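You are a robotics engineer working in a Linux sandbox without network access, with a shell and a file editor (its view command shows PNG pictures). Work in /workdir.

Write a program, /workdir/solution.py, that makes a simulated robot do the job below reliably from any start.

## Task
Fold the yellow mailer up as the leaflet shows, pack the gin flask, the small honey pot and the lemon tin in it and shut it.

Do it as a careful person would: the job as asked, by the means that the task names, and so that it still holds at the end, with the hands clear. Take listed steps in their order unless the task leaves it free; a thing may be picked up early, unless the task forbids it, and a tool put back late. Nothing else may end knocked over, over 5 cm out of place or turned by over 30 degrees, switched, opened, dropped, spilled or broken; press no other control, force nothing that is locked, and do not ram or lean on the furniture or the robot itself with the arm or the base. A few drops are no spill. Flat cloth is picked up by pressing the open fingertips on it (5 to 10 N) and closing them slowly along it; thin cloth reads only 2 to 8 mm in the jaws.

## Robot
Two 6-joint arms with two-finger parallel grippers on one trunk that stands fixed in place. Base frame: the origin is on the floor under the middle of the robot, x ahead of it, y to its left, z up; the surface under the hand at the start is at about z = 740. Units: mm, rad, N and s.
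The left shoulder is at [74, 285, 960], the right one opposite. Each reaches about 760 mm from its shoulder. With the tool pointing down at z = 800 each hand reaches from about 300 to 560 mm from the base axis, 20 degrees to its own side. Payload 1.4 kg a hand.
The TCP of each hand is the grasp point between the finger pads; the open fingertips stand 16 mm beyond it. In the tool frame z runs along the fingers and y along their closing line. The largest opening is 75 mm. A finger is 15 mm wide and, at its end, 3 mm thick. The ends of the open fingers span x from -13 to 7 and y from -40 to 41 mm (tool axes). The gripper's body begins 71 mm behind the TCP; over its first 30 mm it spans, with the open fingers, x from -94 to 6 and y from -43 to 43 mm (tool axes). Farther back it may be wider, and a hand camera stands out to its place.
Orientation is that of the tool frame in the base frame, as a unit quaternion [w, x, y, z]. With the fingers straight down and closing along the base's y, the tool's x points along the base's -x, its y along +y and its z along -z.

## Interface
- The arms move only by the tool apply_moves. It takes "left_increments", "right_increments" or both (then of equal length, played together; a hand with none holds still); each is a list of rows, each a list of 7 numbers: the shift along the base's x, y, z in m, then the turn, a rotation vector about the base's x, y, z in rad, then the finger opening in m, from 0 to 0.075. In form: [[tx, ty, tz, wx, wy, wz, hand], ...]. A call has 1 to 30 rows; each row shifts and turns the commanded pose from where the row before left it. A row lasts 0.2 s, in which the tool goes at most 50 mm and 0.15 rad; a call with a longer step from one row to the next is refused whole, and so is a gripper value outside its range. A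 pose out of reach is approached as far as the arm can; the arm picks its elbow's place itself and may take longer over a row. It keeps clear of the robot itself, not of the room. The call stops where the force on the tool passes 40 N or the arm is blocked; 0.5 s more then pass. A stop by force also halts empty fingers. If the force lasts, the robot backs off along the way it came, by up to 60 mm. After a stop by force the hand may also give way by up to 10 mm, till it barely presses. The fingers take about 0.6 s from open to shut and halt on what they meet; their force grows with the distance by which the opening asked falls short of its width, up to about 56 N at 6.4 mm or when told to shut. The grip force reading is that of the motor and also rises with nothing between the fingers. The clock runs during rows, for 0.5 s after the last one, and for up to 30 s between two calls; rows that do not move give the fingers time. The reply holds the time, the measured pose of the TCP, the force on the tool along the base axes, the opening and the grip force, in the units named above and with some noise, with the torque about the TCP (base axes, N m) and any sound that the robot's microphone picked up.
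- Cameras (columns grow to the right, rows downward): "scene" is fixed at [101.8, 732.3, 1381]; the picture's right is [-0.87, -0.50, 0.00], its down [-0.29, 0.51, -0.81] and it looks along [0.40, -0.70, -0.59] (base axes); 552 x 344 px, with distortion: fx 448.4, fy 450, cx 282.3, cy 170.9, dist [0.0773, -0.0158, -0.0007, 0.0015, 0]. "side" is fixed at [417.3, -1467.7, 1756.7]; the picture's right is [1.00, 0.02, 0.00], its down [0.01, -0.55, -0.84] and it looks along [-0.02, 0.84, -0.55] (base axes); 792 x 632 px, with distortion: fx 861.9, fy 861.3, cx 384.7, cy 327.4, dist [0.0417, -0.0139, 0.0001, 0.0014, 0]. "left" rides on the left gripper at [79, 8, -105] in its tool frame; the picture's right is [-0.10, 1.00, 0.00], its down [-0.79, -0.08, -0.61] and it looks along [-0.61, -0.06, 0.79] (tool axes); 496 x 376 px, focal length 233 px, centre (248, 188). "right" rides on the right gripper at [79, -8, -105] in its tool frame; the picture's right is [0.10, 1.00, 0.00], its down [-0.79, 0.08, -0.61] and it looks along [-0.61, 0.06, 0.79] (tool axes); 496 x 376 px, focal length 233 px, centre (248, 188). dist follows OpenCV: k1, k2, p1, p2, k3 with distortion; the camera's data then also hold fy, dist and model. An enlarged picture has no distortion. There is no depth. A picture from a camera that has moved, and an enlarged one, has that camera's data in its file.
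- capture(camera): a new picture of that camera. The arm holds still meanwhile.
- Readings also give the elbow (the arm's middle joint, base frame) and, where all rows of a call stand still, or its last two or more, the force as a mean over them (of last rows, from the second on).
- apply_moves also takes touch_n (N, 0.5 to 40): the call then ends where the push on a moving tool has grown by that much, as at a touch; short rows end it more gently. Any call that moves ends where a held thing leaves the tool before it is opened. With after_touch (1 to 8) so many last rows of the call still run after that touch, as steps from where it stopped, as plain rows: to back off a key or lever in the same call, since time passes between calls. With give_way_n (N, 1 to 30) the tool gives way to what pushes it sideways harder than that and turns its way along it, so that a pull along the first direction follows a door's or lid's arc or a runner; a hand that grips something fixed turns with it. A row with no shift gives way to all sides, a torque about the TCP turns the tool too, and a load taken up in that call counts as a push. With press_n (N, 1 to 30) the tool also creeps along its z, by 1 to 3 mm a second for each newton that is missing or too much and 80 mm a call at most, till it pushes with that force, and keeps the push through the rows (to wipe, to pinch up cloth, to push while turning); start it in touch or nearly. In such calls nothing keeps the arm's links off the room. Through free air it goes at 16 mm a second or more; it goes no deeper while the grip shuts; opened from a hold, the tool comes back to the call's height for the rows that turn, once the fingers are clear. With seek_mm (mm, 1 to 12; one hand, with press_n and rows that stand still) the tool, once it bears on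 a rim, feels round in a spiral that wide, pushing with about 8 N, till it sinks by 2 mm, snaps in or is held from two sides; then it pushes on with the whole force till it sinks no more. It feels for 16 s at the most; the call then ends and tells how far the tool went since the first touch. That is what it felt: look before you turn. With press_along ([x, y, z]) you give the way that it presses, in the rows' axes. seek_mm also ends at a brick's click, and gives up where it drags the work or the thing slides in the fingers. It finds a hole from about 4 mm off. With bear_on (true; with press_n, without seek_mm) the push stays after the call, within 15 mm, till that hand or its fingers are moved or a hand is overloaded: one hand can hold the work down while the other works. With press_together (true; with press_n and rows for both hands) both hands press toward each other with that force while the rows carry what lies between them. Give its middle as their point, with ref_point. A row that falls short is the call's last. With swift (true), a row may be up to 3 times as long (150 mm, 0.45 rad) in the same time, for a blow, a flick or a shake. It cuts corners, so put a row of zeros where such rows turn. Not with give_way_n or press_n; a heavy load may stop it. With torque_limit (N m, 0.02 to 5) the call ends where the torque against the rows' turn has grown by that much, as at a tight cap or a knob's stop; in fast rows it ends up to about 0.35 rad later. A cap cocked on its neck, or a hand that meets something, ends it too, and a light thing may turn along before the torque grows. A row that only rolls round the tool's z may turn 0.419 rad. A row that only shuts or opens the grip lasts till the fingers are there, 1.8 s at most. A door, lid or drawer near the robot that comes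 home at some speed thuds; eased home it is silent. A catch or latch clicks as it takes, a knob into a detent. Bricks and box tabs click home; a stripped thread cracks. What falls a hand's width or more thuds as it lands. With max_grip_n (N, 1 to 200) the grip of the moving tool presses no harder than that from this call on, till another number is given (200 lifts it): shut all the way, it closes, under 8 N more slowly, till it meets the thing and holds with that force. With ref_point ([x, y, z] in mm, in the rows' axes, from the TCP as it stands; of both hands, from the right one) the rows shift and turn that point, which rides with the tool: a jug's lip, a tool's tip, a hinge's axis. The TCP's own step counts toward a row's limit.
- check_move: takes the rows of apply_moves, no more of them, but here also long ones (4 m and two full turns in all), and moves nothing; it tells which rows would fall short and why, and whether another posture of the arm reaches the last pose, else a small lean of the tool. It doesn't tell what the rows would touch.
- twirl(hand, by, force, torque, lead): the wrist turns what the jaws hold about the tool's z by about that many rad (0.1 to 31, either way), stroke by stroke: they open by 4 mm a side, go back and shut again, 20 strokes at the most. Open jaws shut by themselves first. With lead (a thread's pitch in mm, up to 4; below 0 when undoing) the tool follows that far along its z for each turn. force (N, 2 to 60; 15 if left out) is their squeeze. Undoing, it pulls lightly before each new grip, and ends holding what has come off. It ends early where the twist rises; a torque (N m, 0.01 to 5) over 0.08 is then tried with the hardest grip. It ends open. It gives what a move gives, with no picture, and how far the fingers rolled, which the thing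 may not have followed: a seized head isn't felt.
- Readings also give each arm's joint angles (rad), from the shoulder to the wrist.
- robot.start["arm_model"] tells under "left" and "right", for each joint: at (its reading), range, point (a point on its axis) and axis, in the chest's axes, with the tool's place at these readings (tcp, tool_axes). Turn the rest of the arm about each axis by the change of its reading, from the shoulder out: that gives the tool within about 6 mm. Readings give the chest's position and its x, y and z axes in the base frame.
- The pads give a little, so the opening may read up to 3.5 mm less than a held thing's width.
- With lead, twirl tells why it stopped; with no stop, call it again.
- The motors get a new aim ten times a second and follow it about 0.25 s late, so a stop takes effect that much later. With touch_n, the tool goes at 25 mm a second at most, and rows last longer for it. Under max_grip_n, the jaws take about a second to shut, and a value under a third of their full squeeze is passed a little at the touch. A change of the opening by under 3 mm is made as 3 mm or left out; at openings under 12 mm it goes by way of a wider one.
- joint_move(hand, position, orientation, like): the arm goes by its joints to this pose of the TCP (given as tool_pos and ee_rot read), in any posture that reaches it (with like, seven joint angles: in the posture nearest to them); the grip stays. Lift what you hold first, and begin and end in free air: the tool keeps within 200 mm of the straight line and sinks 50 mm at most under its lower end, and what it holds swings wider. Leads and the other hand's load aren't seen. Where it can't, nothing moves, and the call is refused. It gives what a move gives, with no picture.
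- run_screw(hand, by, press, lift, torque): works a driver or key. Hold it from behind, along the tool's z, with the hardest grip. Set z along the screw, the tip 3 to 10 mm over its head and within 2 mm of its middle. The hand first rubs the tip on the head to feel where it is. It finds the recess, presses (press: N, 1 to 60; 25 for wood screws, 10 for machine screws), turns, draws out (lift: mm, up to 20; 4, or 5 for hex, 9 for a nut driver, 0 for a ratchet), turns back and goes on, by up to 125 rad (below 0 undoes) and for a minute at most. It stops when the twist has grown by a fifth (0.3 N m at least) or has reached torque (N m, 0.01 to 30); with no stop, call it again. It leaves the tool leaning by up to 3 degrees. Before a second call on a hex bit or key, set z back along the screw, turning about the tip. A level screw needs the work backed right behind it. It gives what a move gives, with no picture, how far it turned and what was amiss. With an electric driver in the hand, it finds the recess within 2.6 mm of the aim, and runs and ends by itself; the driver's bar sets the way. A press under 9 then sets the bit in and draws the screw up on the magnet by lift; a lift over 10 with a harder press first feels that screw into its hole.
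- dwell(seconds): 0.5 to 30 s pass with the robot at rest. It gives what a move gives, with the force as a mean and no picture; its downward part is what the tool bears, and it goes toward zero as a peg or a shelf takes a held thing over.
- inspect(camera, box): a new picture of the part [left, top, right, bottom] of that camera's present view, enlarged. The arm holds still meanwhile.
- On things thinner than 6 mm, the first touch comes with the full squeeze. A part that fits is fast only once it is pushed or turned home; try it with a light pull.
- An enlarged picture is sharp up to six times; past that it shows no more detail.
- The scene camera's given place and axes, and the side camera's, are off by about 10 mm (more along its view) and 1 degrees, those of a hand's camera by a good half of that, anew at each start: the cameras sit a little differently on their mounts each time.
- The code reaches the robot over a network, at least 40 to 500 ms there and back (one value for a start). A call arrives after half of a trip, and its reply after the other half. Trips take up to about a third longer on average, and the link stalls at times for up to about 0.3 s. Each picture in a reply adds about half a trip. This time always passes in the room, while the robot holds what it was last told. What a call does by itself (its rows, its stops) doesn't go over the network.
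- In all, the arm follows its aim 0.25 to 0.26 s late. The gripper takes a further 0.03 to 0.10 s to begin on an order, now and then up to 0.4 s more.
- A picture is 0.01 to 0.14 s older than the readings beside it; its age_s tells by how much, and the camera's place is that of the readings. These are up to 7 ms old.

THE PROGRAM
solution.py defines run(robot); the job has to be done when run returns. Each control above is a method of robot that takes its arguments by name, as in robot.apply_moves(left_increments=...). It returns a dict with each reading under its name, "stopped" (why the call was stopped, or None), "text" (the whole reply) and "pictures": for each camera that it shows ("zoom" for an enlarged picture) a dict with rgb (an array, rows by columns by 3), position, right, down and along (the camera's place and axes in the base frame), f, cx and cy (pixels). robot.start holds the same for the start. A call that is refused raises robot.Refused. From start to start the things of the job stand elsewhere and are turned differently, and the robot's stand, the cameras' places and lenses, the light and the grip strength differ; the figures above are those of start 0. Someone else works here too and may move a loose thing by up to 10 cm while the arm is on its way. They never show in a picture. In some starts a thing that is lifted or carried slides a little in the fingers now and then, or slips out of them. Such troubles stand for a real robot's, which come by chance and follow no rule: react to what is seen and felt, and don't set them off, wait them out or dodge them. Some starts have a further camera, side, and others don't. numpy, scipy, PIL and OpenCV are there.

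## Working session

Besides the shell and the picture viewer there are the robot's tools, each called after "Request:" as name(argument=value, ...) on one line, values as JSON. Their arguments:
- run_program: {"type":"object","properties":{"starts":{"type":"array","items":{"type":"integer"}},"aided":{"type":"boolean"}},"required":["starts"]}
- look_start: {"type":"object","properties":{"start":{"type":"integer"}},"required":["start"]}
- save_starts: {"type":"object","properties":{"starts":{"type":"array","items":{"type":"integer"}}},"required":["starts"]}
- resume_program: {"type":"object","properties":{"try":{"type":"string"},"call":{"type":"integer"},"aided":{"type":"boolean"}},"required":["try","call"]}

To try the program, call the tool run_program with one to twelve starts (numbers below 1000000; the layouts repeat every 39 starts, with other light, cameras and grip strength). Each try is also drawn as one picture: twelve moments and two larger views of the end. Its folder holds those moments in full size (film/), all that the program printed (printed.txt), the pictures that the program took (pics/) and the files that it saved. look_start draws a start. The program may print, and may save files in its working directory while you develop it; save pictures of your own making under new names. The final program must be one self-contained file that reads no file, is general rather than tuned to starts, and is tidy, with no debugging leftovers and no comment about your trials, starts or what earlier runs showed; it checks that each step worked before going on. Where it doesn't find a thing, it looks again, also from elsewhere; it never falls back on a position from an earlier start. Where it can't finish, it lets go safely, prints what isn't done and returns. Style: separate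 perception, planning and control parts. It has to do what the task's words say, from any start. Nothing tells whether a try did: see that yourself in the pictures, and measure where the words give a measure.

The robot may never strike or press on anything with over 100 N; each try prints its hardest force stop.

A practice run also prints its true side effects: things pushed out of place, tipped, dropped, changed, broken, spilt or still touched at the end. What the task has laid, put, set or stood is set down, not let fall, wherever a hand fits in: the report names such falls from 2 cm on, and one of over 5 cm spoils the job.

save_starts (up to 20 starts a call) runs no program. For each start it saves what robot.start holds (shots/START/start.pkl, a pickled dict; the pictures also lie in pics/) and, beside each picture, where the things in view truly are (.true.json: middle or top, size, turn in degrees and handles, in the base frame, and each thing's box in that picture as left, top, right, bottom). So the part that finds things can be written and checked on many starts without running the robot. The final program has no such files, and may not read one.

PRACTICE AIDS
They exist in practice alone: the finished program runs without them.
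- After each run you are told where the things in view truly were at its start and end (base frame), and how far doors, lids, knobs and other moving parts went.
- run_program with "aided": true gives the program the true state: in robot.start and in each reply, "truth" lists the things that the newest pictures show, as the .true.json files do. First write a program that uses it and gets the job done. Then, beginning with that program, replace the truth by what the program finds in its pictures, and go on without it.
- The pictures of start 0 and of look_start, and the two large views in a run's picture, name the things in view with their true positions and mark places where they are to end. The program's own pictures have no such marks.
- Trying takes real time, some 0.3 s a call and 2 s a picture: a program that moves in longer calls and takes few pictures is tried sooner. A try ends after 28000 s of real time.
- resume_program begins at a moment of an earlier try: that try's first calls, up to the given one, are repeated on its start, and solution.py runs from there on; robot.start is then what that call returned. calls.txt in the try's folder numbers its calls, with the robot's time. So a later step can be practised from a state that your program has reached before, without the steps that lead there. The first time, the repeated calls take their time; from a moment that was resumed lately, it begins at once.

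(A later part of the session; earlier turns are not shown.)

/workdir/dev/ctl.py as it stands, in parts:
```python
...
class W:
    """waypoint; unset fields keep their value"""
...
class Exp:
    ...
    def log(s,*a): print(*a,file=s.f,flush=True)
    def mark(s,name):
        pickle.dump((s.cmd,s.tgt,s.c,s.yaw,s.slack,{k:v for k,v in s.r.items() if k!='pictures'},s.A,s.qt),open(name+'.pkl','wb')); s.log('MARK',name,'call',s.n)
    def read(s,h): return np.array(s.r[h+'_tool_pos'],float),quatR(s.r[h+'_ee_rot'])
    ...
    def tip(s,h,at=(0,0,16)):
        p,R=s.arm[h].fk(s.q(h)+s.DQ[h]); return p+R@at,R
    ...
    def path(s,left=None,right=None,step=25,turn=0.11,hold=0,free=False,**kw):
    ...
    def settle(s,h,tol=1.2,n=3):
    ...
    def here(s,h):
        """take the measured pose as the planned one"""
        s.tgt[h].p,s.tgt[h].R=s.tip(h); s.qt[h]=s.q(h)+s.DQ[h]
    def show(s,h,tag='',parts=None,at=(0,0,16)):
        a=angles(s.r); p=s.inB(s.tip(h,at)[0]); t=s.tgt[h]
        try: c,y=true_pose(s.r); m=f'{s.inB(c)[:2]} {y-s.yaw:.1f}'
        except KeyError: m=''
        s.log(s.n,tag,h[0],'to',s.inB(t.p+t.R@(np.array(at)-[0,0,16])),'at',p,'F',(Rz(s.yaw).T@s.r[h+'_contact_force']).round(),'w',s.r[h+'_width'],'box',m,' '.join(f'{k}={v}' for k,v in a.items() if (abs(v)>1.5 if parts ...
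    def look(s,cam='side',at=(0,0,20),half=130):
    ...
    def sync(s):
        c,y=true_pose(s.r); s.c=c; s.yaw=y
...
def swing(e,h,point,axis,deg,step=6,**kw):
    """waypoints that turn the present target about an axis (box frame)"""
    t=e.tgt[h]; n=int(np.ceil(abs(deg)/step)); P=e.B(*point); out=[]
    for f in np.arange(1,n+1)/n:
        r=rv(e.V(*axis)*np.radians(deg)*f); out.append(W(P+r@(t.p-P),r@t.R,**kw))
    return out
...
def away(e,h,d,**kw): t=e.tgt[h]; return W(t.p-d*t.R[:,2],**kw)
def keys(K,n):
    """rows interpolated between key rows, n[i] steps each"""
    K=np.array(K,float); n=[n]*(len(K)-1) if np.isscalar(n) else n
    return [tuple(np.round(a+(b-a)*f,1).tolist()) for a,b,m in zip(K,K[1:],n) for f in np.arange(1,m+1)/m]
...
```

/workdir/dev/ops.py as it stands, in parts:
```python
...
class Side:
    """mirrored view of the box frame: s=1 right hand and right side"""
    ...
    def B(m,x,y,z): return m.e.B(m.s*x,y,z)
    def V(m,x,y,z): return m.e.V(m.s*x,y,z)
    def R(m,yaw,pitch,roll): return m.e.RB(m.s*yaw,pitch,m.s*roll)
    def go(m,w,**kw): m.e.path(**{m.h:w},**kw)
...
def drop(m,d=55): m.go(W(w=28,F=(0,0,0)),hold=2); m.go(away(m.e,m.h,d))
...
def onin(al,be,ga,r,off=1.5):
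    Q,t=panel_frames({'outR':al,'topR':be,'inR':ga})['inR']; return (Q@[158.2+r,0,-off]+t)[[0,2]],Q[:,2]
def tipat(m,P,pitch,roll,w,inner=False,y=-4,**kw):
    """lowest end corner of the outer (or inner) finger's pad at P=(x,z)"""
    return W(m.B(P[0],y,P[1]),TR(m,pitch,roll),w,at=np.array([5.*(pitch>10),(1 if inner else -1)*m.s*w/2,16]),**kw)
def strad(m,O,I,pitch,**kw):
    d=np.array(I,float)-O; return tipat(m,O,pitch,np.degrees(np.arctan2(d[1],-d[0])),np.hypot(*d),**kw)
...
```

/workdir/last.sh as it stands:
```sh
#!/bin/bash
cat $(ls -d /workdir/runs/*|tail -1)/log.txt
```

View /workdir/v/a.png

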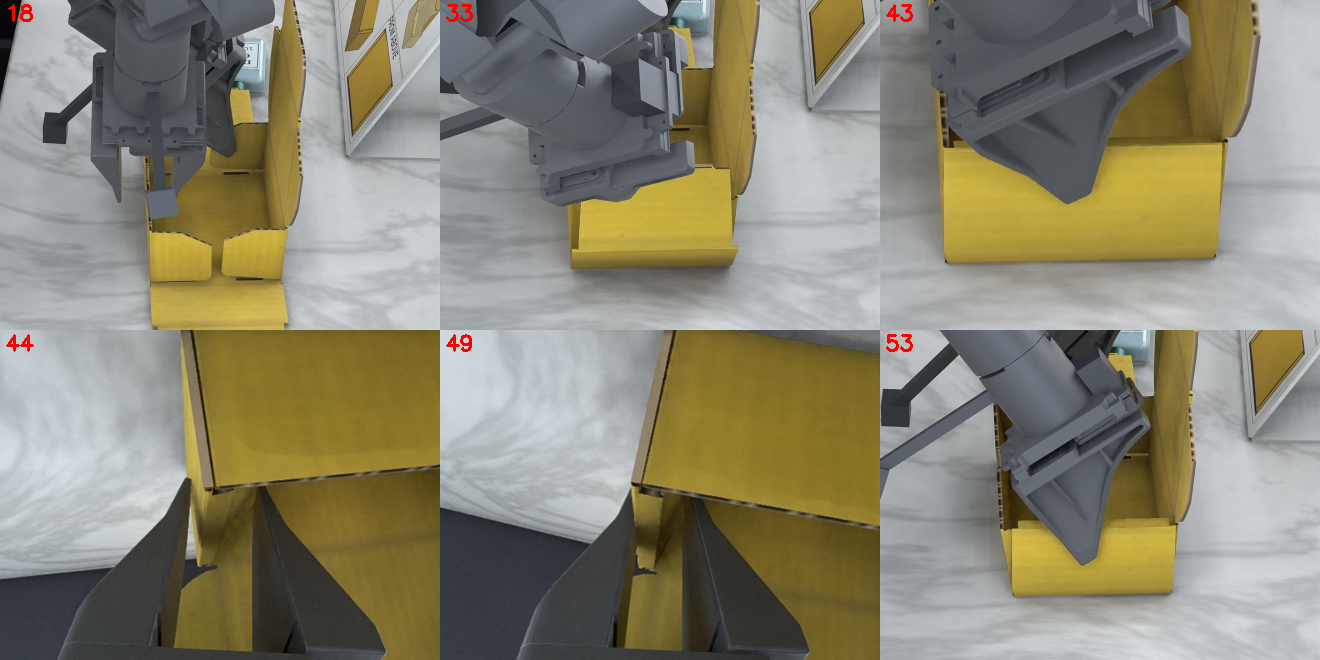

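```bash
cd /workdir; cat > solution.py <<'E'
import sys; sys.path.insert(0,'/workdir/dev')
from ops import *
@guard
def run(robot):
    e=Exp(robot,'068_start0/nearR'); R=Side(e,1); L=Side(e,-1); P=['front','back','feR','beR','outR','topR','inR']
    o=robot.apply_moves
    def am(**k):
        r=o(**k); e.log('   T:',[l for l in r['text'].split('\n') if not l.startswith(('left_','right_','chest'))],[k for k in r if not k.startswith(('left_','right_','chest'))]); return r
    robot.apply_moves=am
    R.go(W(w=0),hold=3); e.show('right','shut',P)
    R.go(W(F=R.V(0,0,-12))); e.show('right','press',P)
    R.go(W(F=(0,0,0))); e.show('right','rel',P); R.go(W(w=26),hold=3); e.show('right','open',P)
    R.go(away(e,'right',60)); R.go(W(R.B(190,-30,130),R.R(0,15,0))); e.show('right','off',P)
    e.look('side',(90,0,30),70)
    drop(L,60); e.show('left','off',P); e.look('side',(0,0,50),130); e.look('scene',(60,0,30),90)
    e.log(json.dumps([t for t in e.r['truth'] if 'right' in t['name'] or t['name']=='yellow mailer'],default=str)[:2500])
    e.mark('free')
E
```

```text
(no output)
```

Request:
resume_program(try="068_start0", call=170, aided=true)

```text
start 0: the program ran to its end; ended at 351 s after 4 calls; force stops 0; side effects: kit box left back ear is still touched; picture: runs/069_start0/film.png
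truly, at the start (base frame, mm): yellow mailer middle [398.0, -63.0, 741.0], turned -98.0 degrees; gin flask middle [425.0, 259.0, 751.0], turned 180.0 degrees; yellow mailer inside top [402.0, -63.0, 743.0], turned -98.0 degrees; small honey pot middle [303.0, -439.0, 756.0], turned 156.0 degrees; lemon tin middle [421.0, -387.0, 749.0], turned 136.0 degrees; yellow mailer left front ear middle [334.0, 62.0, 741.0], turned to -0.0 degrees (shut 90.0, open 0.0); yellow mailer front wall middle [317.0, -50.0, 741.0], turned to 0.0 degrees (shut 90.0, open 0.0); yellow mailer left outer wall middle [416.0, 59.0, 741.0], turned to -0.0 degrees (shut 90.0, open 0.0); yellow mailer left wall top middle [421.0, 91.0, 741.0], turned to 0.0 degrees (shut 90.0, open 0.0); yellow mailer right inner wall middle [371.0, -247.0, 741.0], turned to 0.0 degrees (shut 90.0, open 0.0); yellow mailer right wall top middle [376.0, -216.0, 741.0], turned to 0.0 degrees (shut 90.0, open 0.0); yellow mailer right front ear middle [301.0, -163.0, 741.0], turned to -0.0 degrees (shut 90.0, open 0.0); yellow mailer right outer wall middle [381.0, -184.0, 741.0], turned to -0.0 degrees (shut 90.0, open 0.0); yellow mailer left inner wall middle [426.0, 122.0, 741.0], turned to 0.0 degrees (shut 90.0, open 0.0); yellow mailer left back ear middle [496.0, 38.0, 741.0], turned to 0.0 degrees (shut 90.0, open 0.0); yellow mailer right back ear middle [463.0, -187.0, 741.0], turned to 0.0 degrees (shut 90.0, open 0.0)
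truly, at the end (base frame, mm): yellow mailer middle [404.0, -7.0, 742.0], turned -86.0 degrees; gin flask middle [425.0, 262.0, 751.0], turned 179.0 degrees; yellow mailer inside top [408.0, -7.0, 743.0], turned -86.0 degrees; small honey pot middle [303.0, -439.0, 756.0], turned 156.0 degrees; lemon tin middle [421.0, -387.0, 749.0], turned 136.0 degrees; yellow mailer right wall top middle [410.0, -96.0, 801.0], turned to 76.4 degrees (shut 90.0, open 0.0); yellow mailer left back ear middle [429.0, 85.0, 770.0], turned to 89.9 degrees (shut 90.0, open 0.0); yellow mailer right inner wall middle [410.0, -93.0, 773.0], turned to 102.7 degrees (shut 90.0, open 0.0); yellow mailer right outer wall middle [410.0, -100.0, 772.0], turned to 89.7 degrees (shut 90.0, open 0.0); yellow mailer right front ear middle [376.0, -99.0, 773.0], turned to 89.9 degrees (shut 90.0, open 0.0); yellow mailer left front ear middle [363.0, 81.0, 772.0], turned to 90.0 degrees (shut 90.0, open 0.0); yellow mailer left outer wall middle [395.0, 115.0, 742.0], turned to 1.3 degrees (shut 90.0, open 0.0); yellow mailer right back ear middle [442.0, -94.0, 771.0], turned to 89.5 degrees (shut 90.0, open 0.0); yellow mailer left wall top middle [393.0, 147.0, 744.0], turned to 17.1 degrees (shut 90.0, open 0.0); yellow mailer left lid wing middle [456.0, 101.0, 852.0], turned to -1.3 degrees (shut 90.0, open 0.0); yellow mailer right lid wing middle [471.0, -105.0, 853.0], turned to 0.1 degrees (shut 90.0, open 0.0)
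truly, parts that move: yellow mailer left front ear turns from 90 (shut) to 0 (open) degrees: -0 at the start, -0 to 90 on the way, 90 at the end; yellow mailer front wall turns from 90 (shut) to 0 (open) degrees: 0 at the start, 0 to 89.6 on the way, 89.6 at the end; yellow mailer left outer wall turns from 90 (shut) to 0 (open) degrees: -0 at the start, -0 to 3 on the way, 1.3 at the end; yellow mailer left wall top turns from 90 (shut) to 0 (open) degrees: 0 at the start, 0 to 17.1 on the way, 17.1 at the end; yellow mailer right inner wall turns from 90 (shut) to 0 (open) degrees: 0 at the start, -1.1 to 105 on the way, 102.7 at the end; yellow mailer right wall top turns from 90 (shut) to 0 (open) degrees: 0 at the start, 0 to 98.7 on the way, 76.4 at the end; yellow mailer right front ear turns from 90 (shut) to 0 (open) degrees: -0 at the start, -0 to 94.9 on the way, 89.9 at the end; yellow mailer right outer wall turns from 90 (shut) to 0 (open) degrees: -0 at the start, -0 to 90.6 on the way, 89.7 at the end
ERR arms too close
```

```bash
cd /workdir; ./last.sh
```

```text
GAP -2
   T: ['clock: 347.6', "right joints allow a turn about the tool's z of: [1.571, -0.349]"] ['stopped', 'text', 'clock', "right joints allow a turn about the tool's z of", 'truth', 'pictures']
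1 shut r to [87.7  0.1 34.3] at [83.7 -0.1 41.2] F [12. -5. 11.] w 19.3 box [-0.9  1.1] 0.7 topR=87.4 inR=74.8 outR=90.6 feR=94.9 beR=94.3 [l feL/f-1:3,35=-2 beL/f-1:3,14=-3]
GAP -2
   T: ['clock: 348.6', "right joints allow a turn about the tool's z of: [1.571, 0.0]"] ['stopped', 'text', 'clock', "right joints allow a turn about the tool's z of", 'truth', 'pictures']
2 press r to [87.7  0.1 34.3] at [84.4 -3.1 35.5] F [10. -5. 16.] w 20.2 box [-2.   0.1] -0.1 topR=86.7 inR=75.9 outR=90.6 feR=94.9 beR=94.3 [l feL/f-1:3,42=-2 beL/f-1:3,14=-3]
GAP -2
   T: ['clock: 350.0', "right joints allow a turn about the tool's z of: [1.571, -0.349]"] ['stopped', 'text', 'clock', "right joints allow a turn about the tool's z of", 'truth', 'pictures']
3 rel r to [87.7  0.1 34.3] at [88.4 -0.6 37.7] F [ 9. -5.  6.] w 13.1 box [-2.9  1.2] -0.1 topR=75.2 inR=105.0 outR=90.5 feR=90.0 beR=90.0 [l feL/f-1:3,42=-1 beL/f-1:3,21=-3]
GAP -2
   T: ['clock: 351.4', "right joints allow a turn about the tool's z of: [1.571, -0.349]"] ['stopped', 'text', 'clock', "right joints allow a turn about the tool's z of", 'truth', 'pictures']
4 open r to [87.7  0.1 34.3] at [86.3 -1.9 36.9] F [ 2. -3.  4.] w 25.8 box [-2.9  1.2] -0.1 topR=76.4 inR=102.7 outR=89.7 feR=89.9 beR=89.5 [l feL/f-1:3,42=-1 beL/f-1:3,14=-3]
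GAP -7
```

View /workdir/v/a.png

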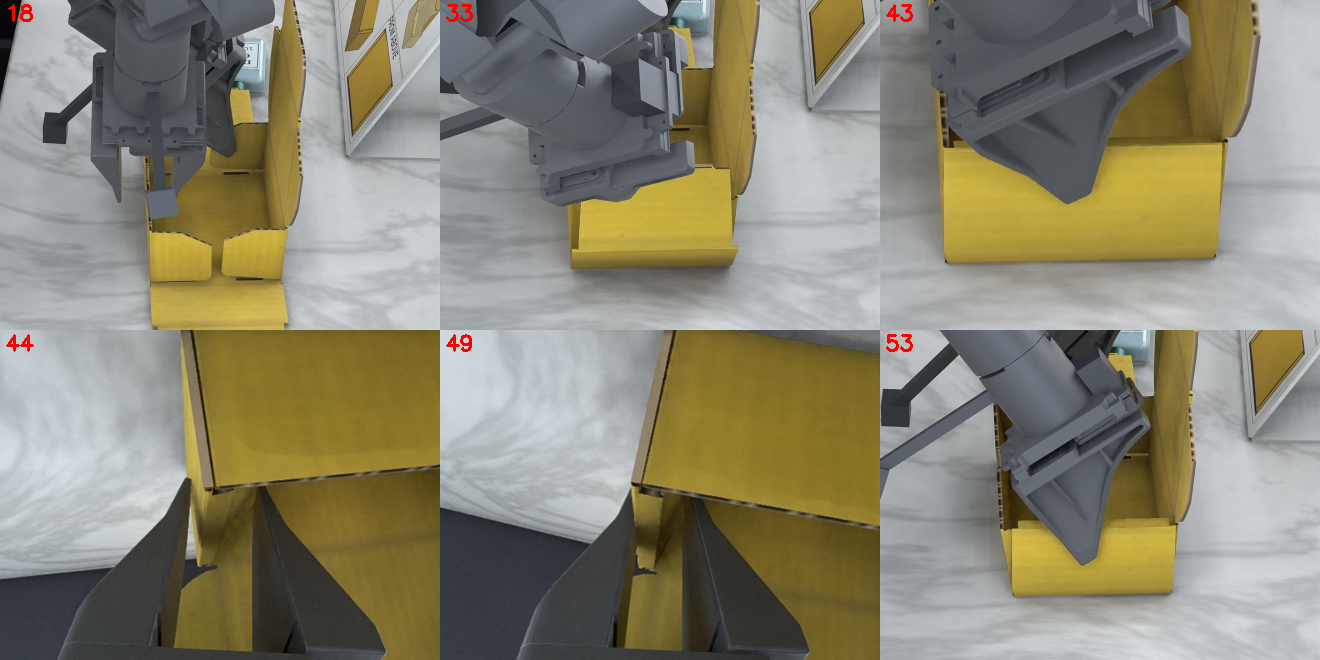

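```bash
cd /workdir; cat > solution.py <<'E'
import sys; sys.path.insert(0,'/workdir/dev')
from ops import *
@guard
def run(robot):
    e=Exp(robot,'068_start0/B'); e.sync(); R=Side(e,1); L=Side(e,-1); P=['front','back','feR','beR','outR','topR','inR']
    R.go([W(R.B(92,-10,50),R.R(0,35,0),30),W(R.B(92,-25,80),R.R(0,35,5),30)]); e.show('right','off',P)
    e.look('side',(90,0,30),70); e.look('right',at=(0,0,50),half=70)
    R.go([W(R.B(88,0,75),R.R(0,35,5),0)],hold=3); e.settle('right')
    R.go([W(R.B(88,0,60))],step=5); e.show('right','on',P)
    for F in(5,10,15,20): R.go(W(F=(0,0,-F)),hold=2); e.show('right',F,P)
    R.go(W(F=(0,0,0))); R.go([W(R.B(92,-25,90)),W(R.B(190,-30,130),R.R(0,15,0))]); e.show('right','off',P)
    e.look('side',(90,0,30),70)
    drop(L,60); e.show('left','off',P); e.look('side',(0,0,50),130); e.look('scene',(60,0,30),90)
    e.log(json.dumps([t for t in e.r['truth'] if 'right inner' in t['name'] or t['name']=='yellow mailer'],default=str)[:2500])
    e.mark('free')
E
```

```text
(no output)
```

Request:
resume_program(try="068_start0", call=176, aided=true)

```text
start 0: the program ran to its end; ended at 365 s after 13 calls; force stops 0; side effects: kit box left back ear is still touched; kit box right inner is still touched; picture: runs/070_start0/film.png
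truly, at the start (base frame, mm): yellow mailer middle [398.0, -63.0, 741.0], turned -98.0 degrees; gin flask middle [425.0, 259.0, 751.0], turned 180.0 degrees; yellow mailer inside top [402.0, -63.0, 743.0], turned -98.0 degrees; small honey pot middle [303.0, -439.0, 756.0], turned 156.0 degrees; lemon tin middle [421.0, -387.0, 749.0], turned 136.0 degrees; yellow mailer left front ear middle [334.0, 62.0, 741.0], turned to -0.0 degrees (shut 90.0, open 0.0); yellow mailer front wall middle [317.0, -50.0, 741.0], turned to 0.0 degrees (shut 90.0, open 0.0); yellow mailer left outer wall middle [416.0, 59.0, 741.0], turned to -0.0 degrees (shut 90.0, open 0.0); yellow mailer left wall top middle [421.0, 91.0, 741.0], turned to 0.0 degrees (shut 90.0, open 0.0); yellow mailer right inner wall middle [371.0, -247.0, 741.0], turned to 0.0 degrees (shut 90.0, open 0.0); yellow mailer right wall top middle [376.0, -216.0, 741.0], turned to 0.0 degrees (shut 90.0, open 0.0); yellow mailer right front ear middle [301.0, -163.0, 741.0], turned to -0.0 degrees (shut 90.0, open 0.0); yellow mailer right outer wall middle [381.0, -184.0, 741.0], turned to -0.0 degrees (shut 90.0, open 0.0); yellow mailer left inner wall middle [426.0, 122.0, 741.0], turned to 0.0 degrees (shut 90.0, open 0.0); yellow mailer left back ear middle [496.0, 38.0, 741.0], turned to 0.0 degrees (shut 90.0, open 0.0); yellow mailer right back ear middle [463.0, -187.0, 741.0], turned to 0.0 degrees (shut 90.0, open 0.0)
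truly, at the end (base frame, mm): yellow mailer middle [406.0, -7.0, 742.0], turned -85.0 degrees; gin flask middle [425.0, 262.0, 751.0], turned 179.0 degrees; yellow mailer inside top [410.0, -7.0, 744.0], turned -85.0 degrees; small honey pot middle [303.0, -439.0, 756.0], turned 156.0 degrees; lemon tin middle [421.0, -387.0, 749.0], turned 136.0 degrees; yellow mailer left back ear middle [430.0, 85.0, 771.0], turned to 89.5 degrees (shut 90.0, open 0.0); yellow mailer right inner wall middle [411.0, -80.0, 803.0], turned to 58.8 degrees (shut 90.0, open 0.0); yellow mailer left outer wall middle [397.0, 115.0, 743.0], turned to 0.9 degrees (shut 90.0, open 0.0); yellow mailer right wall top middle [414.0, -111.0, 802.0], turned to 46.2 degrees (shut 90.0, open 0.0); yellow mailer left front ear middle [348.0, 79.0, 778.0], turned to 89.7 degrees (shut 90.0, open 0.0); yellow mailer right outer wall middle [414.0, -106.0, 771.0], turned to 77.4 degrees (shut 90.0, open 0.0); yellow mailer right back ear middle [445.0, -94.0, 771.0], turned to 89.5 degrees (shut 90.0, open 0.0); yellow mailer right front ear middle [360.0, -91.0, 777.0], turned to 114.3 degrees (shut 90.0, open 0.0); yellow mailer left wall top middle [394.0, 147.0, 744.0], turned to 17.0 degrees (shut 90.0, open 0.0); yellow mailer right lid wing middle [473.0, -105.0, 854.0], turned to 0.1 degrees (shut 90.0, open 0.0); yellow mailer lid middle [465.0, -2.0, 853.0], turned to -1.1 degrees (shut 90.0, open 0.0)
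truly, parts that move: yellow mailer left front ear turns from 90 (shut) to 0 (open) degrees: -0 at the start, -0 to 89.7 on the way, 89.7 at the end; yellow mailer front wall turns from 90 (shut) to 0 (open) degrees: 0 at the start, 0 to 89.5 on the way, 81.8 at the end; yellow mailer left outer wall turns from 90 (shut) to 0 (open) degrees: -0 at the start, -0 to 2.9 on the way, 0.9 at the end; yellow mailer left wall top turns from 90 (shut) to 0 (open) degrees: 0 at the start, 0 to 17 on the way, 17 at the end; yellow mailer right inner wall turns from 90 (shut) to 0 (open) degrees: 0 at the start, 0 to 108.9 on the way, 58.8 at the end; yellow mailer right wall top turns from 90 (shut) to 0 (open) degrees: 0 at the start, 0 to 88.4 on the way, 46.2 at the end; yellow mailer right front ear turns from 90 (shut) to 0 (open) degrees: -0 at the start, -0 to 114.3 on the way, 114.3 at the end; yellow mailer right outer wall turns from 90 (shut) to 0 (open) degrees: -0 at the start, -0 to 90.6 on the way, 77.4 at the end
ERR stopped
```

```bash
cd /workdir; ./last.sh
```

```text
1 off r to [ 92. -25.  80.] at [ 91.  -24.5  81.3] F [-3.  5. -1.] w 30.4 box [0. 0.] -0.0 topR=50.2 inR=60.3 feR=85.1 outR=80.7 back=87.6 [l feL/f-1:3,35=-3 beL/f-1:3,14=-3]
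  settle [2.0, 1.8, 1.7] 1.5
8 on r to [88. -0. 60.] at [81.4  5.9 71.7] F [ 0. -3.  5.] w 0.0 box [0. 0.] 0.0 inR=56.1 topR=49.5 outR=58.6 feR=88.6 [l feL/f-1:3,35=-3 beL/f-1:3,14=-3]
9 5 r to [88. -0. 60.] at [78.2  5.3 69.7] F [-1. -1. 10.] w 0.0 box [0. 0.] 0.0 inR=56.3 topR=49.1 outR=61.7 feR=92.6 [l feL/f-1:3,35=-3 beL/f-1:3,14=-3]
10 10 r to [88. -0. 60.] at [71.7  4.4 66.9] F [-2. -1. 11.] w 0.0 box [0. 0.] 0.0 inR=59.0 topR=46.0 outR=68.3 feR=100.7 [l feL/f-1:3,35=-3 beL/f-1:3,14=-3]
11 15 r to [88. -0. 60.] at [62.9  2.5 61.8] F [-2.  0. 14.] w 0.0 box [0. 0.] 0.0 inR=59.1 topR=45.3 outR=77.1 feR=112.2 [l feL/f-1:3,35=-3 beL/f-1:3,14=-3]
TEXT ['stops so far: 1', 'stopped in row 3 (right hand): the arm was blocked; the commanded pose is now the measured one']
12 STOP r to [88. -0. 60.] at [52.7 10.  65.2] F [-1.  1.  1.] w 0.0 box [0.1 2. ] 0.7 beL=89.5 inR=58.8 topR=46.2 feL=89.7 outR=77.4 feR=114.3 topL=17.0 [l feL/f-1:3,35=1 beL/f-1:3,14=-3]
```

View /workdir/v/a.png

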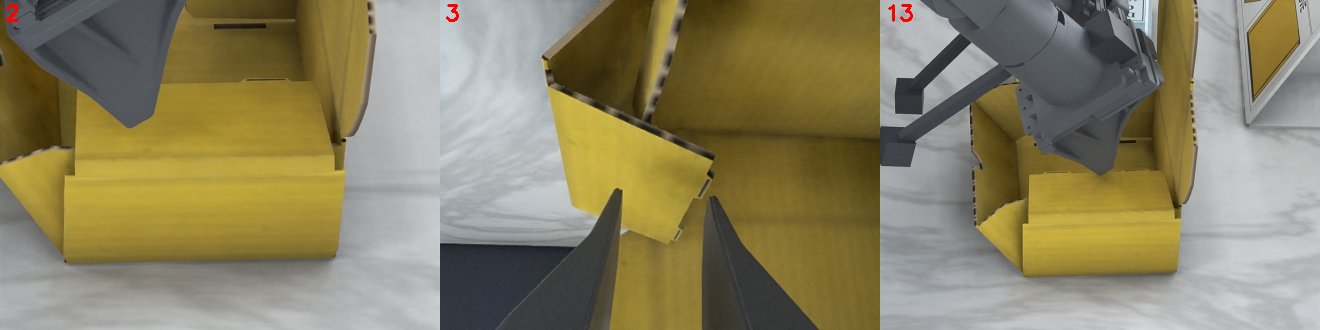

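```bash
cd /workdir
cat > solution.py <<'E'
import sys; sys.path.insert(0,'/workdir/dev')
from ops import *
@guard
def run(robot):
    e=Exp(robot,'068_start0/A'); m=R=Side(e,1); L=Side(e,-1); pitch=35; r=28
    P=['outR','topR','inR','front','back','feR']; a0=[e.A[k] for k in P[:3]]
    I=lambda *k: onin(*k,r,2.5)[0]
    lead=lambda *k,**kw: strad(m,I(*k)+[43,-32],I(*k),pitch,**kw)
    w=lead(a0[0]-10,a0[1]-8,0); m.go([W(w.p+[0,0,35],w.R,w.w,at=w.at),w],free=True); e.settle(m.h)
    m.go([lead(*k,F=m.V(-1,0,-1)) for k in keys([(a0[0],a0[1],0),(88,80,6)],3)],step=6)
    m.go([strad(m,(95,o),I(*k),pitch,F=m.V(-1,0,-2)) for o,k in [(33,(90,85,6)),(33,(90,95,12)),(33,(90,97,25)),(32,(90,97,40)),(31,(90,95,60))]],step=6,hold=1); e.show(m.h,60,P)
    e.look('side',(0,0,30),100); e.mark('n60')
    G=lambda roll,w,**kw: tipat(m,(95,31),pitch,roll,w,**kw)
    m.go(G(3,18,F=(0,0,0)),hold=2); e.show(m.h,18,P)
    m.go(W(w=0),hold=3,max_grip_n=25); e.show(m.h,'shut',P); e.look(m.h,at=(0,0,16),half=70)
    for d in(8,8,-8,-8,-6):
        m.go(swing(e,m.h,(90,0,35),(0,1,0),d,step=2),hold=1); e.show(m.h,d,P); e.log('     roll',np.degrees(np.arcsin((Rz(e.yaw).T@e.tip(m.h)[1])[2,1])))
    e.look('side',(0,0,30),100); e.look(m.h,at=(0,0,16),half=70); e.mark('B')
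E
```

```text
(no output)
```

Request:
resume_program(try="068_start0", call=156, aided=true)

```text
start 0: the program ran to its end; ended at 351 s after 17 calls; force stops 0; side effects: kit box left front ear is still touched; kit box left back ear is still touched; kit box right side is still touched; kit box right inner is still touched; picture: runs/071_start0/film.png
truly, at the start (base frame, mm): yellow mailer middle [398.0, -63.0, 741.0], turned -98.0 degrees; gin flask middle [425.0, 259.0, 751.0], turned 180.0 degrees; yellow mailer inside top [402.0, -63.0, 743.0], turned -98.0 degrees; small honey pot middle [303.0, -439.0, 756.0], turned 156.0 degrees; lemon tin middle [421.0, -387.0, 749.0], turned 136.0 degrees; yellow mailer left front ear middle [334.0, 62.0, 741.0], turned to -0.0 degrees (shut 90.0, open 0.0); yellow mailer front wall middle [317.0, -50.0, 741.0], turned to 0.0 degrees (shut 90.0, open 0.0); yellow mailer left outer wall middle [416.0, 59.0, 741.0], turned to -0.0 degrees (shut 90.0, open 0.0); yellow mailer left wall top middle [421.0, 91.0, 741.0], turned to 0.0 degrees (shut 90.0, open 0.0); yellow mailer right inner wall middle [371.0, -247.0, 741.0], turned to 0.0 degrees (shut 90.0, open 0.0); yellow mailer right wall top middle [376.0, -216.0, 741.0], turned to 0.0 degrees (shut 90.0, open 0.0); yellow mailer right front ear middle [301.0, -163.0, 741.0], turned to -0.0 degrees (shut 90.0, open 0.0); yellow mailer right outer wall middle [381.0, -184.0, 741.0], turned to -0.0 degrees (shut 90.0, open 0.0); yellow mailer left inner wall middle [426.0, 122.0, 741.0], turned to 0.0 degrees (shut 90.0, open 0.0); yellow mailer left back ear middle [496.0, 38.0, 741.0], turned to 0.0 degrees (shut 90.0, open 0.0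); yellow mailer right back ear middle [463.0, -187.0, 741.0], turned to 0.0 degrees (shut 90.0, open 0.0)
truly, at the end (base frame, mm): yellow mailer middle [403.0, -10.0, 742.0], turned -85.0 degrees; gin flask middle [425.0, 261.0, 751.0], turned 179.0 degrees; yellow mailer inside top [407.0, -9.0, 743.0], turned -85.0 degrees; small honey pot middle [303.0, -439.0, 756.0], turned 156.0 degrees; lemon tin middle [421.0, -387.0, 749.0], turned 136.0 degrees; yellow mailer right wall top middle [411.0, -99.0, 801.0], turned to 72.6 degrees (shut 90.0, open 0.0); yellow mailer left back ear middle [428.0, 83.0, 770.0], turned to 88.4 degrees (shut 90.0, open 0.0); yellow mailer right inner wall middle [410.0, -91.0, 773.0], turned to 98.0 degrees (shut 90.0, open 0.0); yellow mailer right outer wall middle [411.0, -102.0, 771.0], turned to 90.5 degrees (shut 90.0, open 0.0); yellow mailer right front ear middle [380.0, -100.0, 769.0], turned to 93.4 degrees (shut 90.0, open 0.0); yellow mailer left front ear middle [366.0, 79.0, 769.0], turned to 86.5 degrees (shut 90.0, open 0.0); yellow mailer right back ear middle [442.0, -95.0, 770.0], turned to 93.1 degrees (shut 90.0, open 0.0); yellow mailer left outer wall middle [394.0, 113.0, 742.0], turned to 0.9 degrees (shut 90.0, open 0.0); yellow mailer left wall top middle [391.0, 145.0, 743.0], turned to 16.5 degrees (shut 90.0, open 0.0); yellow mailer left lid wing middle [456.0, 98.0, 852.0], turned to -1.3 degrees (shut 90.0, open 0.0); yellow mailer right lid wing middle [472.0, -107.0, 852.0], turned to 0.1 degrees (shut 90.0, open 0.0)
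truly, parts that move: yellow mailer left front ear turns from 90 (shut) to 0 (open) degrees: -0 at the start, -0 to 87.1 on the way, 86.5 at the end; yellow mailer front wall turns from 90 (shut) to 0 (open) degrees: 0 at the start, 0 to 89.6 on the way, 89.6 at the end; yellow mailer left outer wall turns from 90 (shut) to 0 (open) degrees: -0 at the start, -0 to 1.2 on the way, 0.9 at the end; yellow mailer left wall top turns from 90 (shut) to 0 (open) degrees: 0 at the start, 0 to 16.5 on the way, 16.5 at the end; yellow mailer right inner wall turns from 90 (shut) to 0 (open) degrees: 0 at the start, -1.1 to 98 on the way, 98 at the end; yellow mailer right wall top turns from 90 (shut) to 0 (open) degrees: 0 at the start, 0 to 98.5 on the way, 72.6 at the end; yellow mailer right front ear turns from 90 (shut) to 0 (open) degrees: -0 at the start, -0 to 93.4 on the way, 93.4 at the end; yellow mailer right outer wall turns from 90 (shut) to 0 (open) degrees: -0 at the start, -0 to 90.5 on the way, 90.5 at the end
```

```bash
cd /workdir; ./last.sh
```

```text
  settle [2.0, 1.8, 3.0] 1.3
6 60 r to [83.9  0.1 34.9] at [82.2 -0.1 38.5] F [ 3. -3.  0.] w 24.4 box [0. 0.] 0.0 topR=98.3 inR=45.6 outR=90.4 feR=90.6 [l feL/f-1:3,35=-2 beL/f-1:3,14=-3]
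MARK n60 call 7
8 18 r to [86.2  0.1 34.3] at [86.1  0.6 37.7] F [ 3. -5.  3.] w 17.0 box [0. 0.] 0.2 topR=98.5 outR=90.0 inR=60.2 feR=90.6 [l feL/f-1:3,35=-2 beL/f-1:3,14=-3]
9 shut r to [86.2  0.1 34.3] at [86.7  0.7 37.7] F [ 4. -4.  5.] w 16.3 box [0. 0.] 0.7 topR=98.3 outR=89.5 inR=61.2 feR=90.3 [l feL/f-1:3,35=-2 beL/f-1:3,14=-3]
11 8 r to [86.1  0.1 34.9] at [90.1  1.1 38.9] F [-2.  1.  1.] w 12.7 box [0. 0.] 0.7 topR=77.7 inR=91.7 outR=89.0 feR=89.4 [l feL/f-1:3,35=-2 beL/f-1:3,14=-3]
     roll 9.997579464358688
12 8 r to [86.1  0.1 35.4] at [89.5  1.3 39.5] F [-1. -0.  4.] w 14.7 box [0. 0.] 0.7 topR=67.4 inR=97.7 outR=88.8 feR=89.4 [l feL/f-1:3,35=-2 beL/f-1:3,14=-3]
     roll 16.97952844499121
13 -8 r to [86.1  0.1 34.9] at [88.8  0.3 38.4] F [ 4. -4.  6.] w 12.4 box [0. 0.] 0.7 topR=76.1 inR=94.3 outR=89.1 feR=89.4 [l feL/f-1:3,35=-2 beL/f-1:3,14=-3]
     roll 9.68862022709402
14 -8 r to [86.2  0.1 34.3] at [88.7  0.5 38.1] F [ 4. -4.  4.] w 12.2 box [0. 0.] 0.7 topR=75.5 inR=95.0 outR=89.3 feR=89.4 [l feL/f-1:3,35=-2 beL/f-1:3,14=-3]
     roll 2.7022934787225257
15 -6 r to [86.3  0.1 33.9] at [88.2  0.8 38.1] F [ 6. -4.  5.] w 12.9 box [0. 0.] 0.7 topR=72.8 inR=97.8 outR=90.5 feR=91.8 [l feL/f-1:3,35=-2 beL/f-1:3,14=-3]
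     roll -2.6495788878338975
MARK B call 17
```

View /workdir/v/a.png

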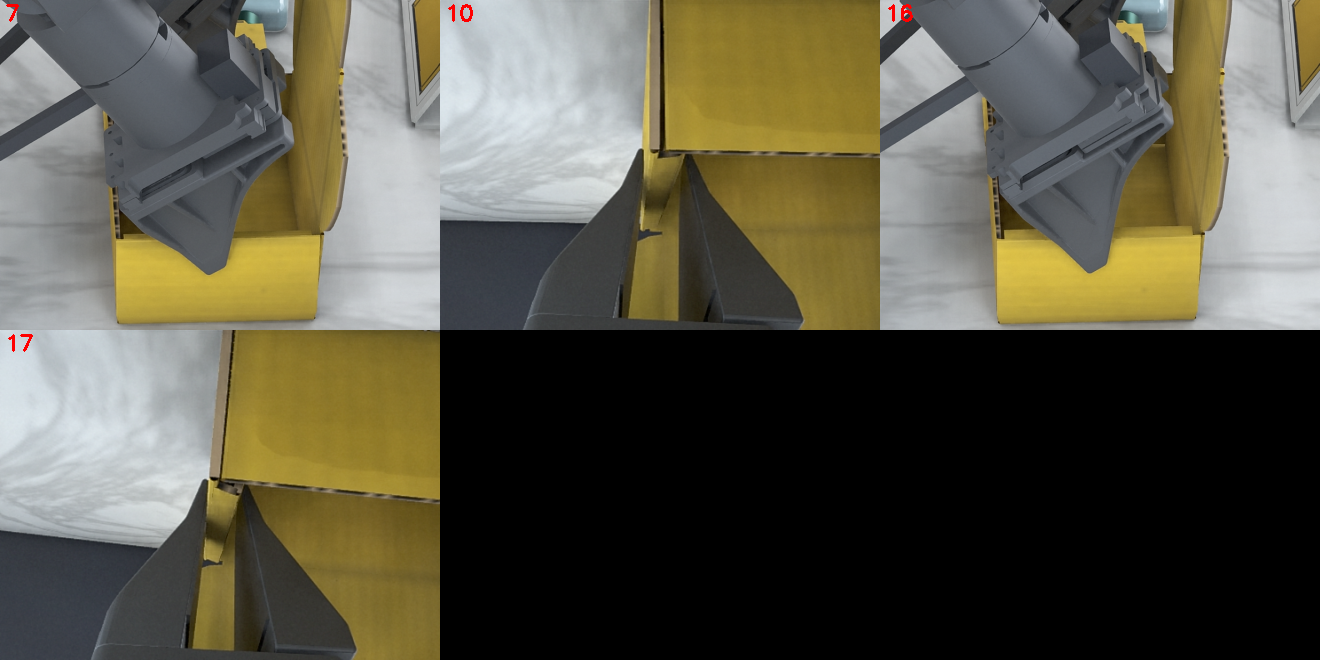

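```bash
cd /workdir
cat > solution.py <<'E'
import sys; sys.path.insert(0,'/workdir/dev')
from ops import *
@guard
def run(robot):
    e=Exp(robot,'068_start0/A'); m=R=Side(e,1); L=Side(e,-1); pitch=35
    P=['outR','topR','inR','front','back','feR']; a0=[e.A[k] for k in P[:3]]
    I=lambda *k: onin(*k,2.5)[0]
    lead=lambda *k,**kw: strad(m,I(*k)+[48,-34],I(*k),pitch,**kw)
    w=lead(a0[0]-10,a0[1]-8,0,34); m.go([W(w.p+[0,0,35],w.R,w.w,at=w.at),w],free=True); e.settle(m.h)
    m.go([lead(*k,34,F=m.V(-1,0,-1)) for k in keys([(a0[0],a0[1],0),(88,80,6)],3)],step=6); e.show(m.h,'lead',P)
    for o,k in [(30,(90,85,6,35)),(30,(90,95,12,36)),(28,(90,97,25,38)),(26,(90,97,40,40)),(22,(90,95,58,43))]:
        m.go(strad(m,(95,o),I(*k),pitch,F=m.V(-1,0,-2)),step=6); e.show(m.h,k,P)
    e.mark('n60')
    G=lambda roll,w,**kw: tipat(m,(97,18),pitch,roll,w,**kw)
    m.go(G(-5,26,F=(0,0,0)),hold=2); e.show(m.h,26,P)
    m.go(G(-5,14),hold=2); e.show(m.h,14,P)
    m.go(W(w=0),hold=3); e.show(m.h,'shut',P); e.look(m.h,at=(0,0,16),half=70); e.mark('shut')
    m.go(W(w=26),hold=3); e.show(m.h,'open',P)
    R.go([W(R.B(90,-10,45),R.R(0,35,0),26),W(R.B(90,-10,75),R.R(0,35,0),26)]); e.show('right','off',P)
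    e.look('side',(90,0,30),70); e.look('right',at=(0,0,50),half=70); e.mark('B')
    if e.A['inR']<85: return
    R.go([W(R.B(90,0,72),R.R(0,35,0),0)],hold=3); e.settle('right')
    R.go([W(R.B(90,0,61))],step=5); e.show('right','on',P)
    for F in(5,10,15): R.go(W(F=(0,0,-F)),hold=2); e.show('right',F,P)
E
```

```text
(no output)
```

Request:
resume_program(try="068_start0", call=156, aided=true)

```text
start 0: the program ran to its end; ended at 345 s after 12 calls; force stops 0; side effects: kit box left front ear is still touched; kit box left back ear is still touched; picture: runs/072_start0/film.png
truly, at the start (base frame, mm): yellow mailer middle [398.0, -63.0, 741.0], turned -98.0 degrees; gin flask middle [425.0, 259.0, 751.0], turned 180.0 degrees; yellow mailer inside top [402.0, -63.0, 743.0], turned -98.0 degrees; small honey pot middle [303.0, -439.0, 756.0], turned 156.0 degrees; lemon tin middle [421.0, -387.0, 749.0], turned 136.0 degrees; yellow mailer left front ear middle [334.0, 62.0, 741.0], turned to -0.0 degrees (shut 90.0, open 0.0); yellow mailer front wall middle [317.0, -50.0, 741.0], turned to 0.0 degrees (shut 90.0, open 0.0); yellow mailer left outer wall middle [416.0, 59.0, 741.0], turned to -0.0 degrees (shut 90.0, open 0.0); yellow mailer left wall top middle [421.0, 91.0, 741.0], turned to 0.0 degrees (shut 90.0, open 0.0); yellow mailer right inner wall middle [371.0, -247.0, 741.0], turned to 0.0 degrees (shut 90.0, open 0.0); yellow mailer right wall top middle [376.0, -216.0, 741.0], turned to 0.0 degrees (shut 90.0, open 0.0); yellow mailer right front ear middle [301.0, -163.0, 741.0], turned to -0.0 degrees (shut 90.0, open 0.0); yellow mailer right outer wall middle [381.0, -184.0, 741.0], turned to -0.0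 degrees (shut 90.0, open 0.0); yellow mailer left inner wall middle [426.0, 122.0, 741.0], turned to 0.0 degrees (shut 90.0, open 0.0); yellow mailer left back ear middle [496.0, 38.0, 741.0], turned to 0.0 degrees (shut 90.0, open 0.0); yellow mailer right back ear middle [463.0, -187.0, 741.0], turned to 0.0 degrees (shut 90.0, open 0.0)
truly, at the end (base frame, mm): yellow mailer middle [406.0, -9.0, 743.0], turned -85.0 degrees; gin flask middle [425.0, 262.0, 751.0], turned 178.0 degrees; small honey pot middle [303.0, -439.0, 756.0], turned 156.0 degrees; lemon tin middle [421.0, -387.0, 749.0], turned 136.0 degrees; yellow mailer right inner wall middle [414.0, -95.0, 775.0], turned to 109.0 degrees (shut 90.0, open 0.0); yellow mailer right outer wall middle [414.0, -102.0, 772.0], turned to 89.8 degrees (shut 90.0, open 0.0); yellow mailer left back ear middle [430.0, 84.0, 772.0], turned to 88.6 degrees (shut 90.0, open 0.0); yellow mailer right wall top middle [414.0, -99.0, 802.0], turned to 69.6 degrees (shut 90.0, open 0.0); yellow mailer right front ear middle [383.0, -101.0, 771.0], turned to 89.5 degrees (shut 90.0, open 0.0); yellow mailer right back ear middle [446.0, -96.0, 773.0], turned to 89.5 degrees (shut 90.0, open 0.0); yellow mailer left front ear middle [367.0, 79.0, 770.0], turned to 86.7 degrees (shut 90.0, open 0.0); yellow mailer left outer wall middle [395.0, 113.0, 743.0], turned to 0.9 degrees (shut 90.0, open 0.0); yellow mailer left wall top middle [392.0, 145.0, 744.0], turned to 16.7 degrees (shut 90.0, open 0.0); yellow mailer left lid wing middle [457.0, 100.0, 854.0], turned to -1.3 degrees (shut 90.0, open 0.0); yellow mailer left inner wall middle [390.0, 175.0, 754.0], turned to 0.4 degrees (shut 90.0, open 0.0); yellow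 mailer back wall middle [461.0, -4.0, 773.0], turned to 86.6 degrees (shut 90.0, open 0.0)
truly, parts that move: yellow mailer left front ear turns from 90 (shut) to 0 (open) degrees: -0 at the start, -0 to 86.7 on the way, 86.7 at the end; yellow mailer front wall turns from 90 (shut) to 0 (open) degrees: 0 at the start, 0 to 89.6 on the way, 89.6 at the end; yellow mailer left outer wall turns from 90 (shut) to 0 (open) degrees: -0 at the start, -0 to 0.9 on the way, 0.9 at the end; yellow mailer left wall top turns from 90 (shut) to 0 (open) degrees: 0 at the start, 0 to 16.7 on the way, 16.7 at the end; yellow mailer right inner wall turns from 90 (shut) to 0 (open) degrees: 0 at the start, 0 to 109 on the way, 109 at the end; yellow mailer right wall top turns from 90 (shut) to 0 (open) degrees: 0 at the start, 0 to 98.8 on the way, 69.6 at the end; yellow mailer right front ear turns from 90 (shut) to 0 (open) degrees: -0 at the start, -0 to 90.8 on the way, 89.5 at the end; yellow mailer right outer wall turns from 90 (shut) to 0 (open) degrees: -0 at the start, -0 to 90.4 on the way, 89.8 at the end
ERR stopped
```

```bash
cd /workdir; ./last.sh
```

```text
  settle [2.2, 2.0, 0.9] 0.9
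4 lead r to [80.7  0.1 50.8] at [77.7 -3.5 49.4] F [ 3. -3.  3.] w 58.4 box [0. 0.] 0.0 topR=76.8 inR=4.7 outR=90.4 feR=90.4 [l feL/f-1:3,35=-2 beL/f-1:3,14=-3]
5 (90, 85, 6, 35) r to [74.8  0.1 47.6] at [73.5 -3.8 44.8] F [ 3. -2.  4.] w 53.6 box [0. 0.] 0.0 topR=85.0 inR=6.0 outR=90.4 feR=90.4 [l feL/f-1:3,35=-2 beL/f-1:3,14=-3]
6 (90, 95, 12, 36) r to [74.3  0.1 42.3] at [73.5 -3.1 40.1] F [ 2.  0. -3.] w 47.6 box [0. 0.] 0.0 topR=97.8 inR=8.6 outR=90.4 feR=90.5 front=89.6 [l feL/f-1:3,35=-2 beL/f-1:3,14=-3]
7 (90, 97, 25, 38) r to [74.7  0.1 36.3] at [73.7 -2.6 35.9] F [ 4. -4.  4.] w 43.5 box [0. 0.] 0.0 topR=98.1 inR=20.9 outR=90.4 feR=90.7 front=89.6 [l feL/f-1:3,35=-2 beL/f-1:3,14=-3]
8 (90, 97, 40, 40) r to [76.4  0.1 30.7] at [75.5 -1.3 31.1] F [ 3. -3.  5.] w 38.0 box [0. 0.] 0.0 inR=34.4 topR=98.8 outR=90.4 feR=90.7 front=89.6 [l feL/f-1:3,35=-2 beL/f-1:3,14=-3]
9 (90, 95, 58, 43) r to [79.7  0.1 24. ] at [79.3 -0.1 24.8] F [ 5. -5.  3.] w 31.7 box [0. 0.] 0.0 inR=51.1 outR=90.4 topR=98.7 feR=90.7 front=89.6 [l feL/f-1:3,35=-2 beL/f-1:3,14=-3]
MARK n60 call 9
10 26 r to [83.8  0.1 19.7] at [83.5  0.5 25.1] F [ 4. -4.  4.] w 25.3 box [0. 0.] 0.0 inR=59.6 outR=90.4 topR=98.6 feR=90.8 front=89.6 [l feL/f-1:3,35=-2 beL/f-1:3,14=-3]
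TEXT ['stopped in row 3 (right hand): the held thing left the tool; the commanded pose is now the measured one']
11 STOP r to [89.8  0.1 20.2] at [90.6  3.7 27.7] F [0. 1. 0.] w 13.6 box [-0.8  3.1] 1.0 inR=109.0 outR=89.8 beL=88.6 topR=69.6 feR=89.5 beR=89.5 feL=86.7 topL=16.7 [l feL/f-1:3,35=2 beL/f-1:3,14=-3] [r outR/f-1:3,35=0 topR/f-1:-5,35=1 inR/f1:3,14=2]
```

View /workdir/v/a.png

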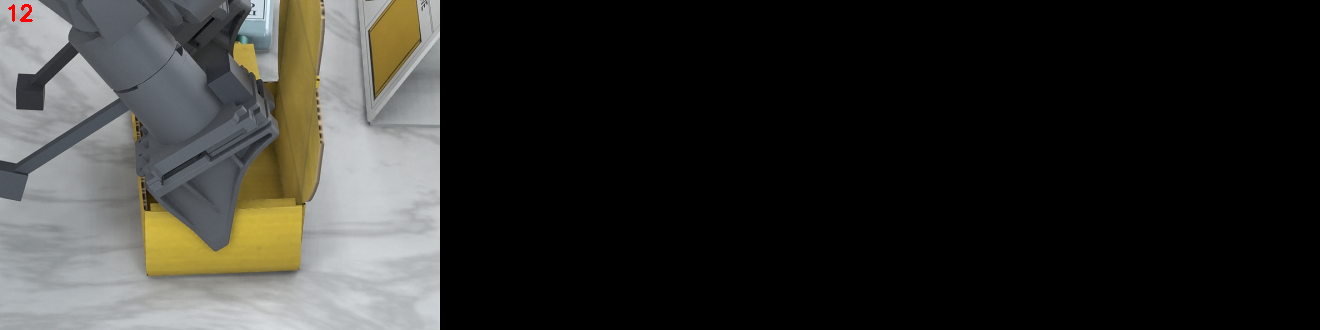

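```bash
cd /workdir; cat > solution.py <<'E'
import sys; sys.path.insert(0,'/workdir/dev')
from ops import *
@guard
def run(robot):
    e=Exp(robot,'072_start0/n60'); m=R=Side(e,1); L=Side(e,-1); pitch=35
    P=['outR','topR','inR','front','back','feR']
    G=lambda roll,w,**kw: tipat(m,(97,18),pitch,roll,w,**kw)
    m.go(G(-5,26,F=(0,0,0)),hold=2); e.show(m.h,26,P); e.show('left','',P)
    try: m.go(G(-5,14),hold=2); e.show(m.h,14,P)
    except RuntimeError: e.cmd['right']=e.read('right'); e.here('right'); e.show('left','',P)
    m.go(W(w=26),hold=3); e.show(m.h,'open',P); e.show('left','',P); e.sync()
    R.go([W(R.B(90,-10,45),R.R(0,35,0),26),W(R.B(90,-10,75),R.R(0,35,0),26)]); e.show('right','off',P)
    e.look('side',(90,0,30),70); e.look('right',at=(0,0,50),half=70); e.mark('B')
    if e.A['inR']<85: return
    R.go([W(R.B(90,0,72),R.R(0,35,0),0)],hold=3); e.settle('right')
    R.go([W(R.B(90,0,61))],step=5); e.show('right','on',P)
    for F in(5,10,15): R.go(W(F=(0,0,-F)),hold=2); e.show('right',F,P)
    e.look('side',(90,0,30),70); e.mark('C')
E
```

```text
(no output)
```

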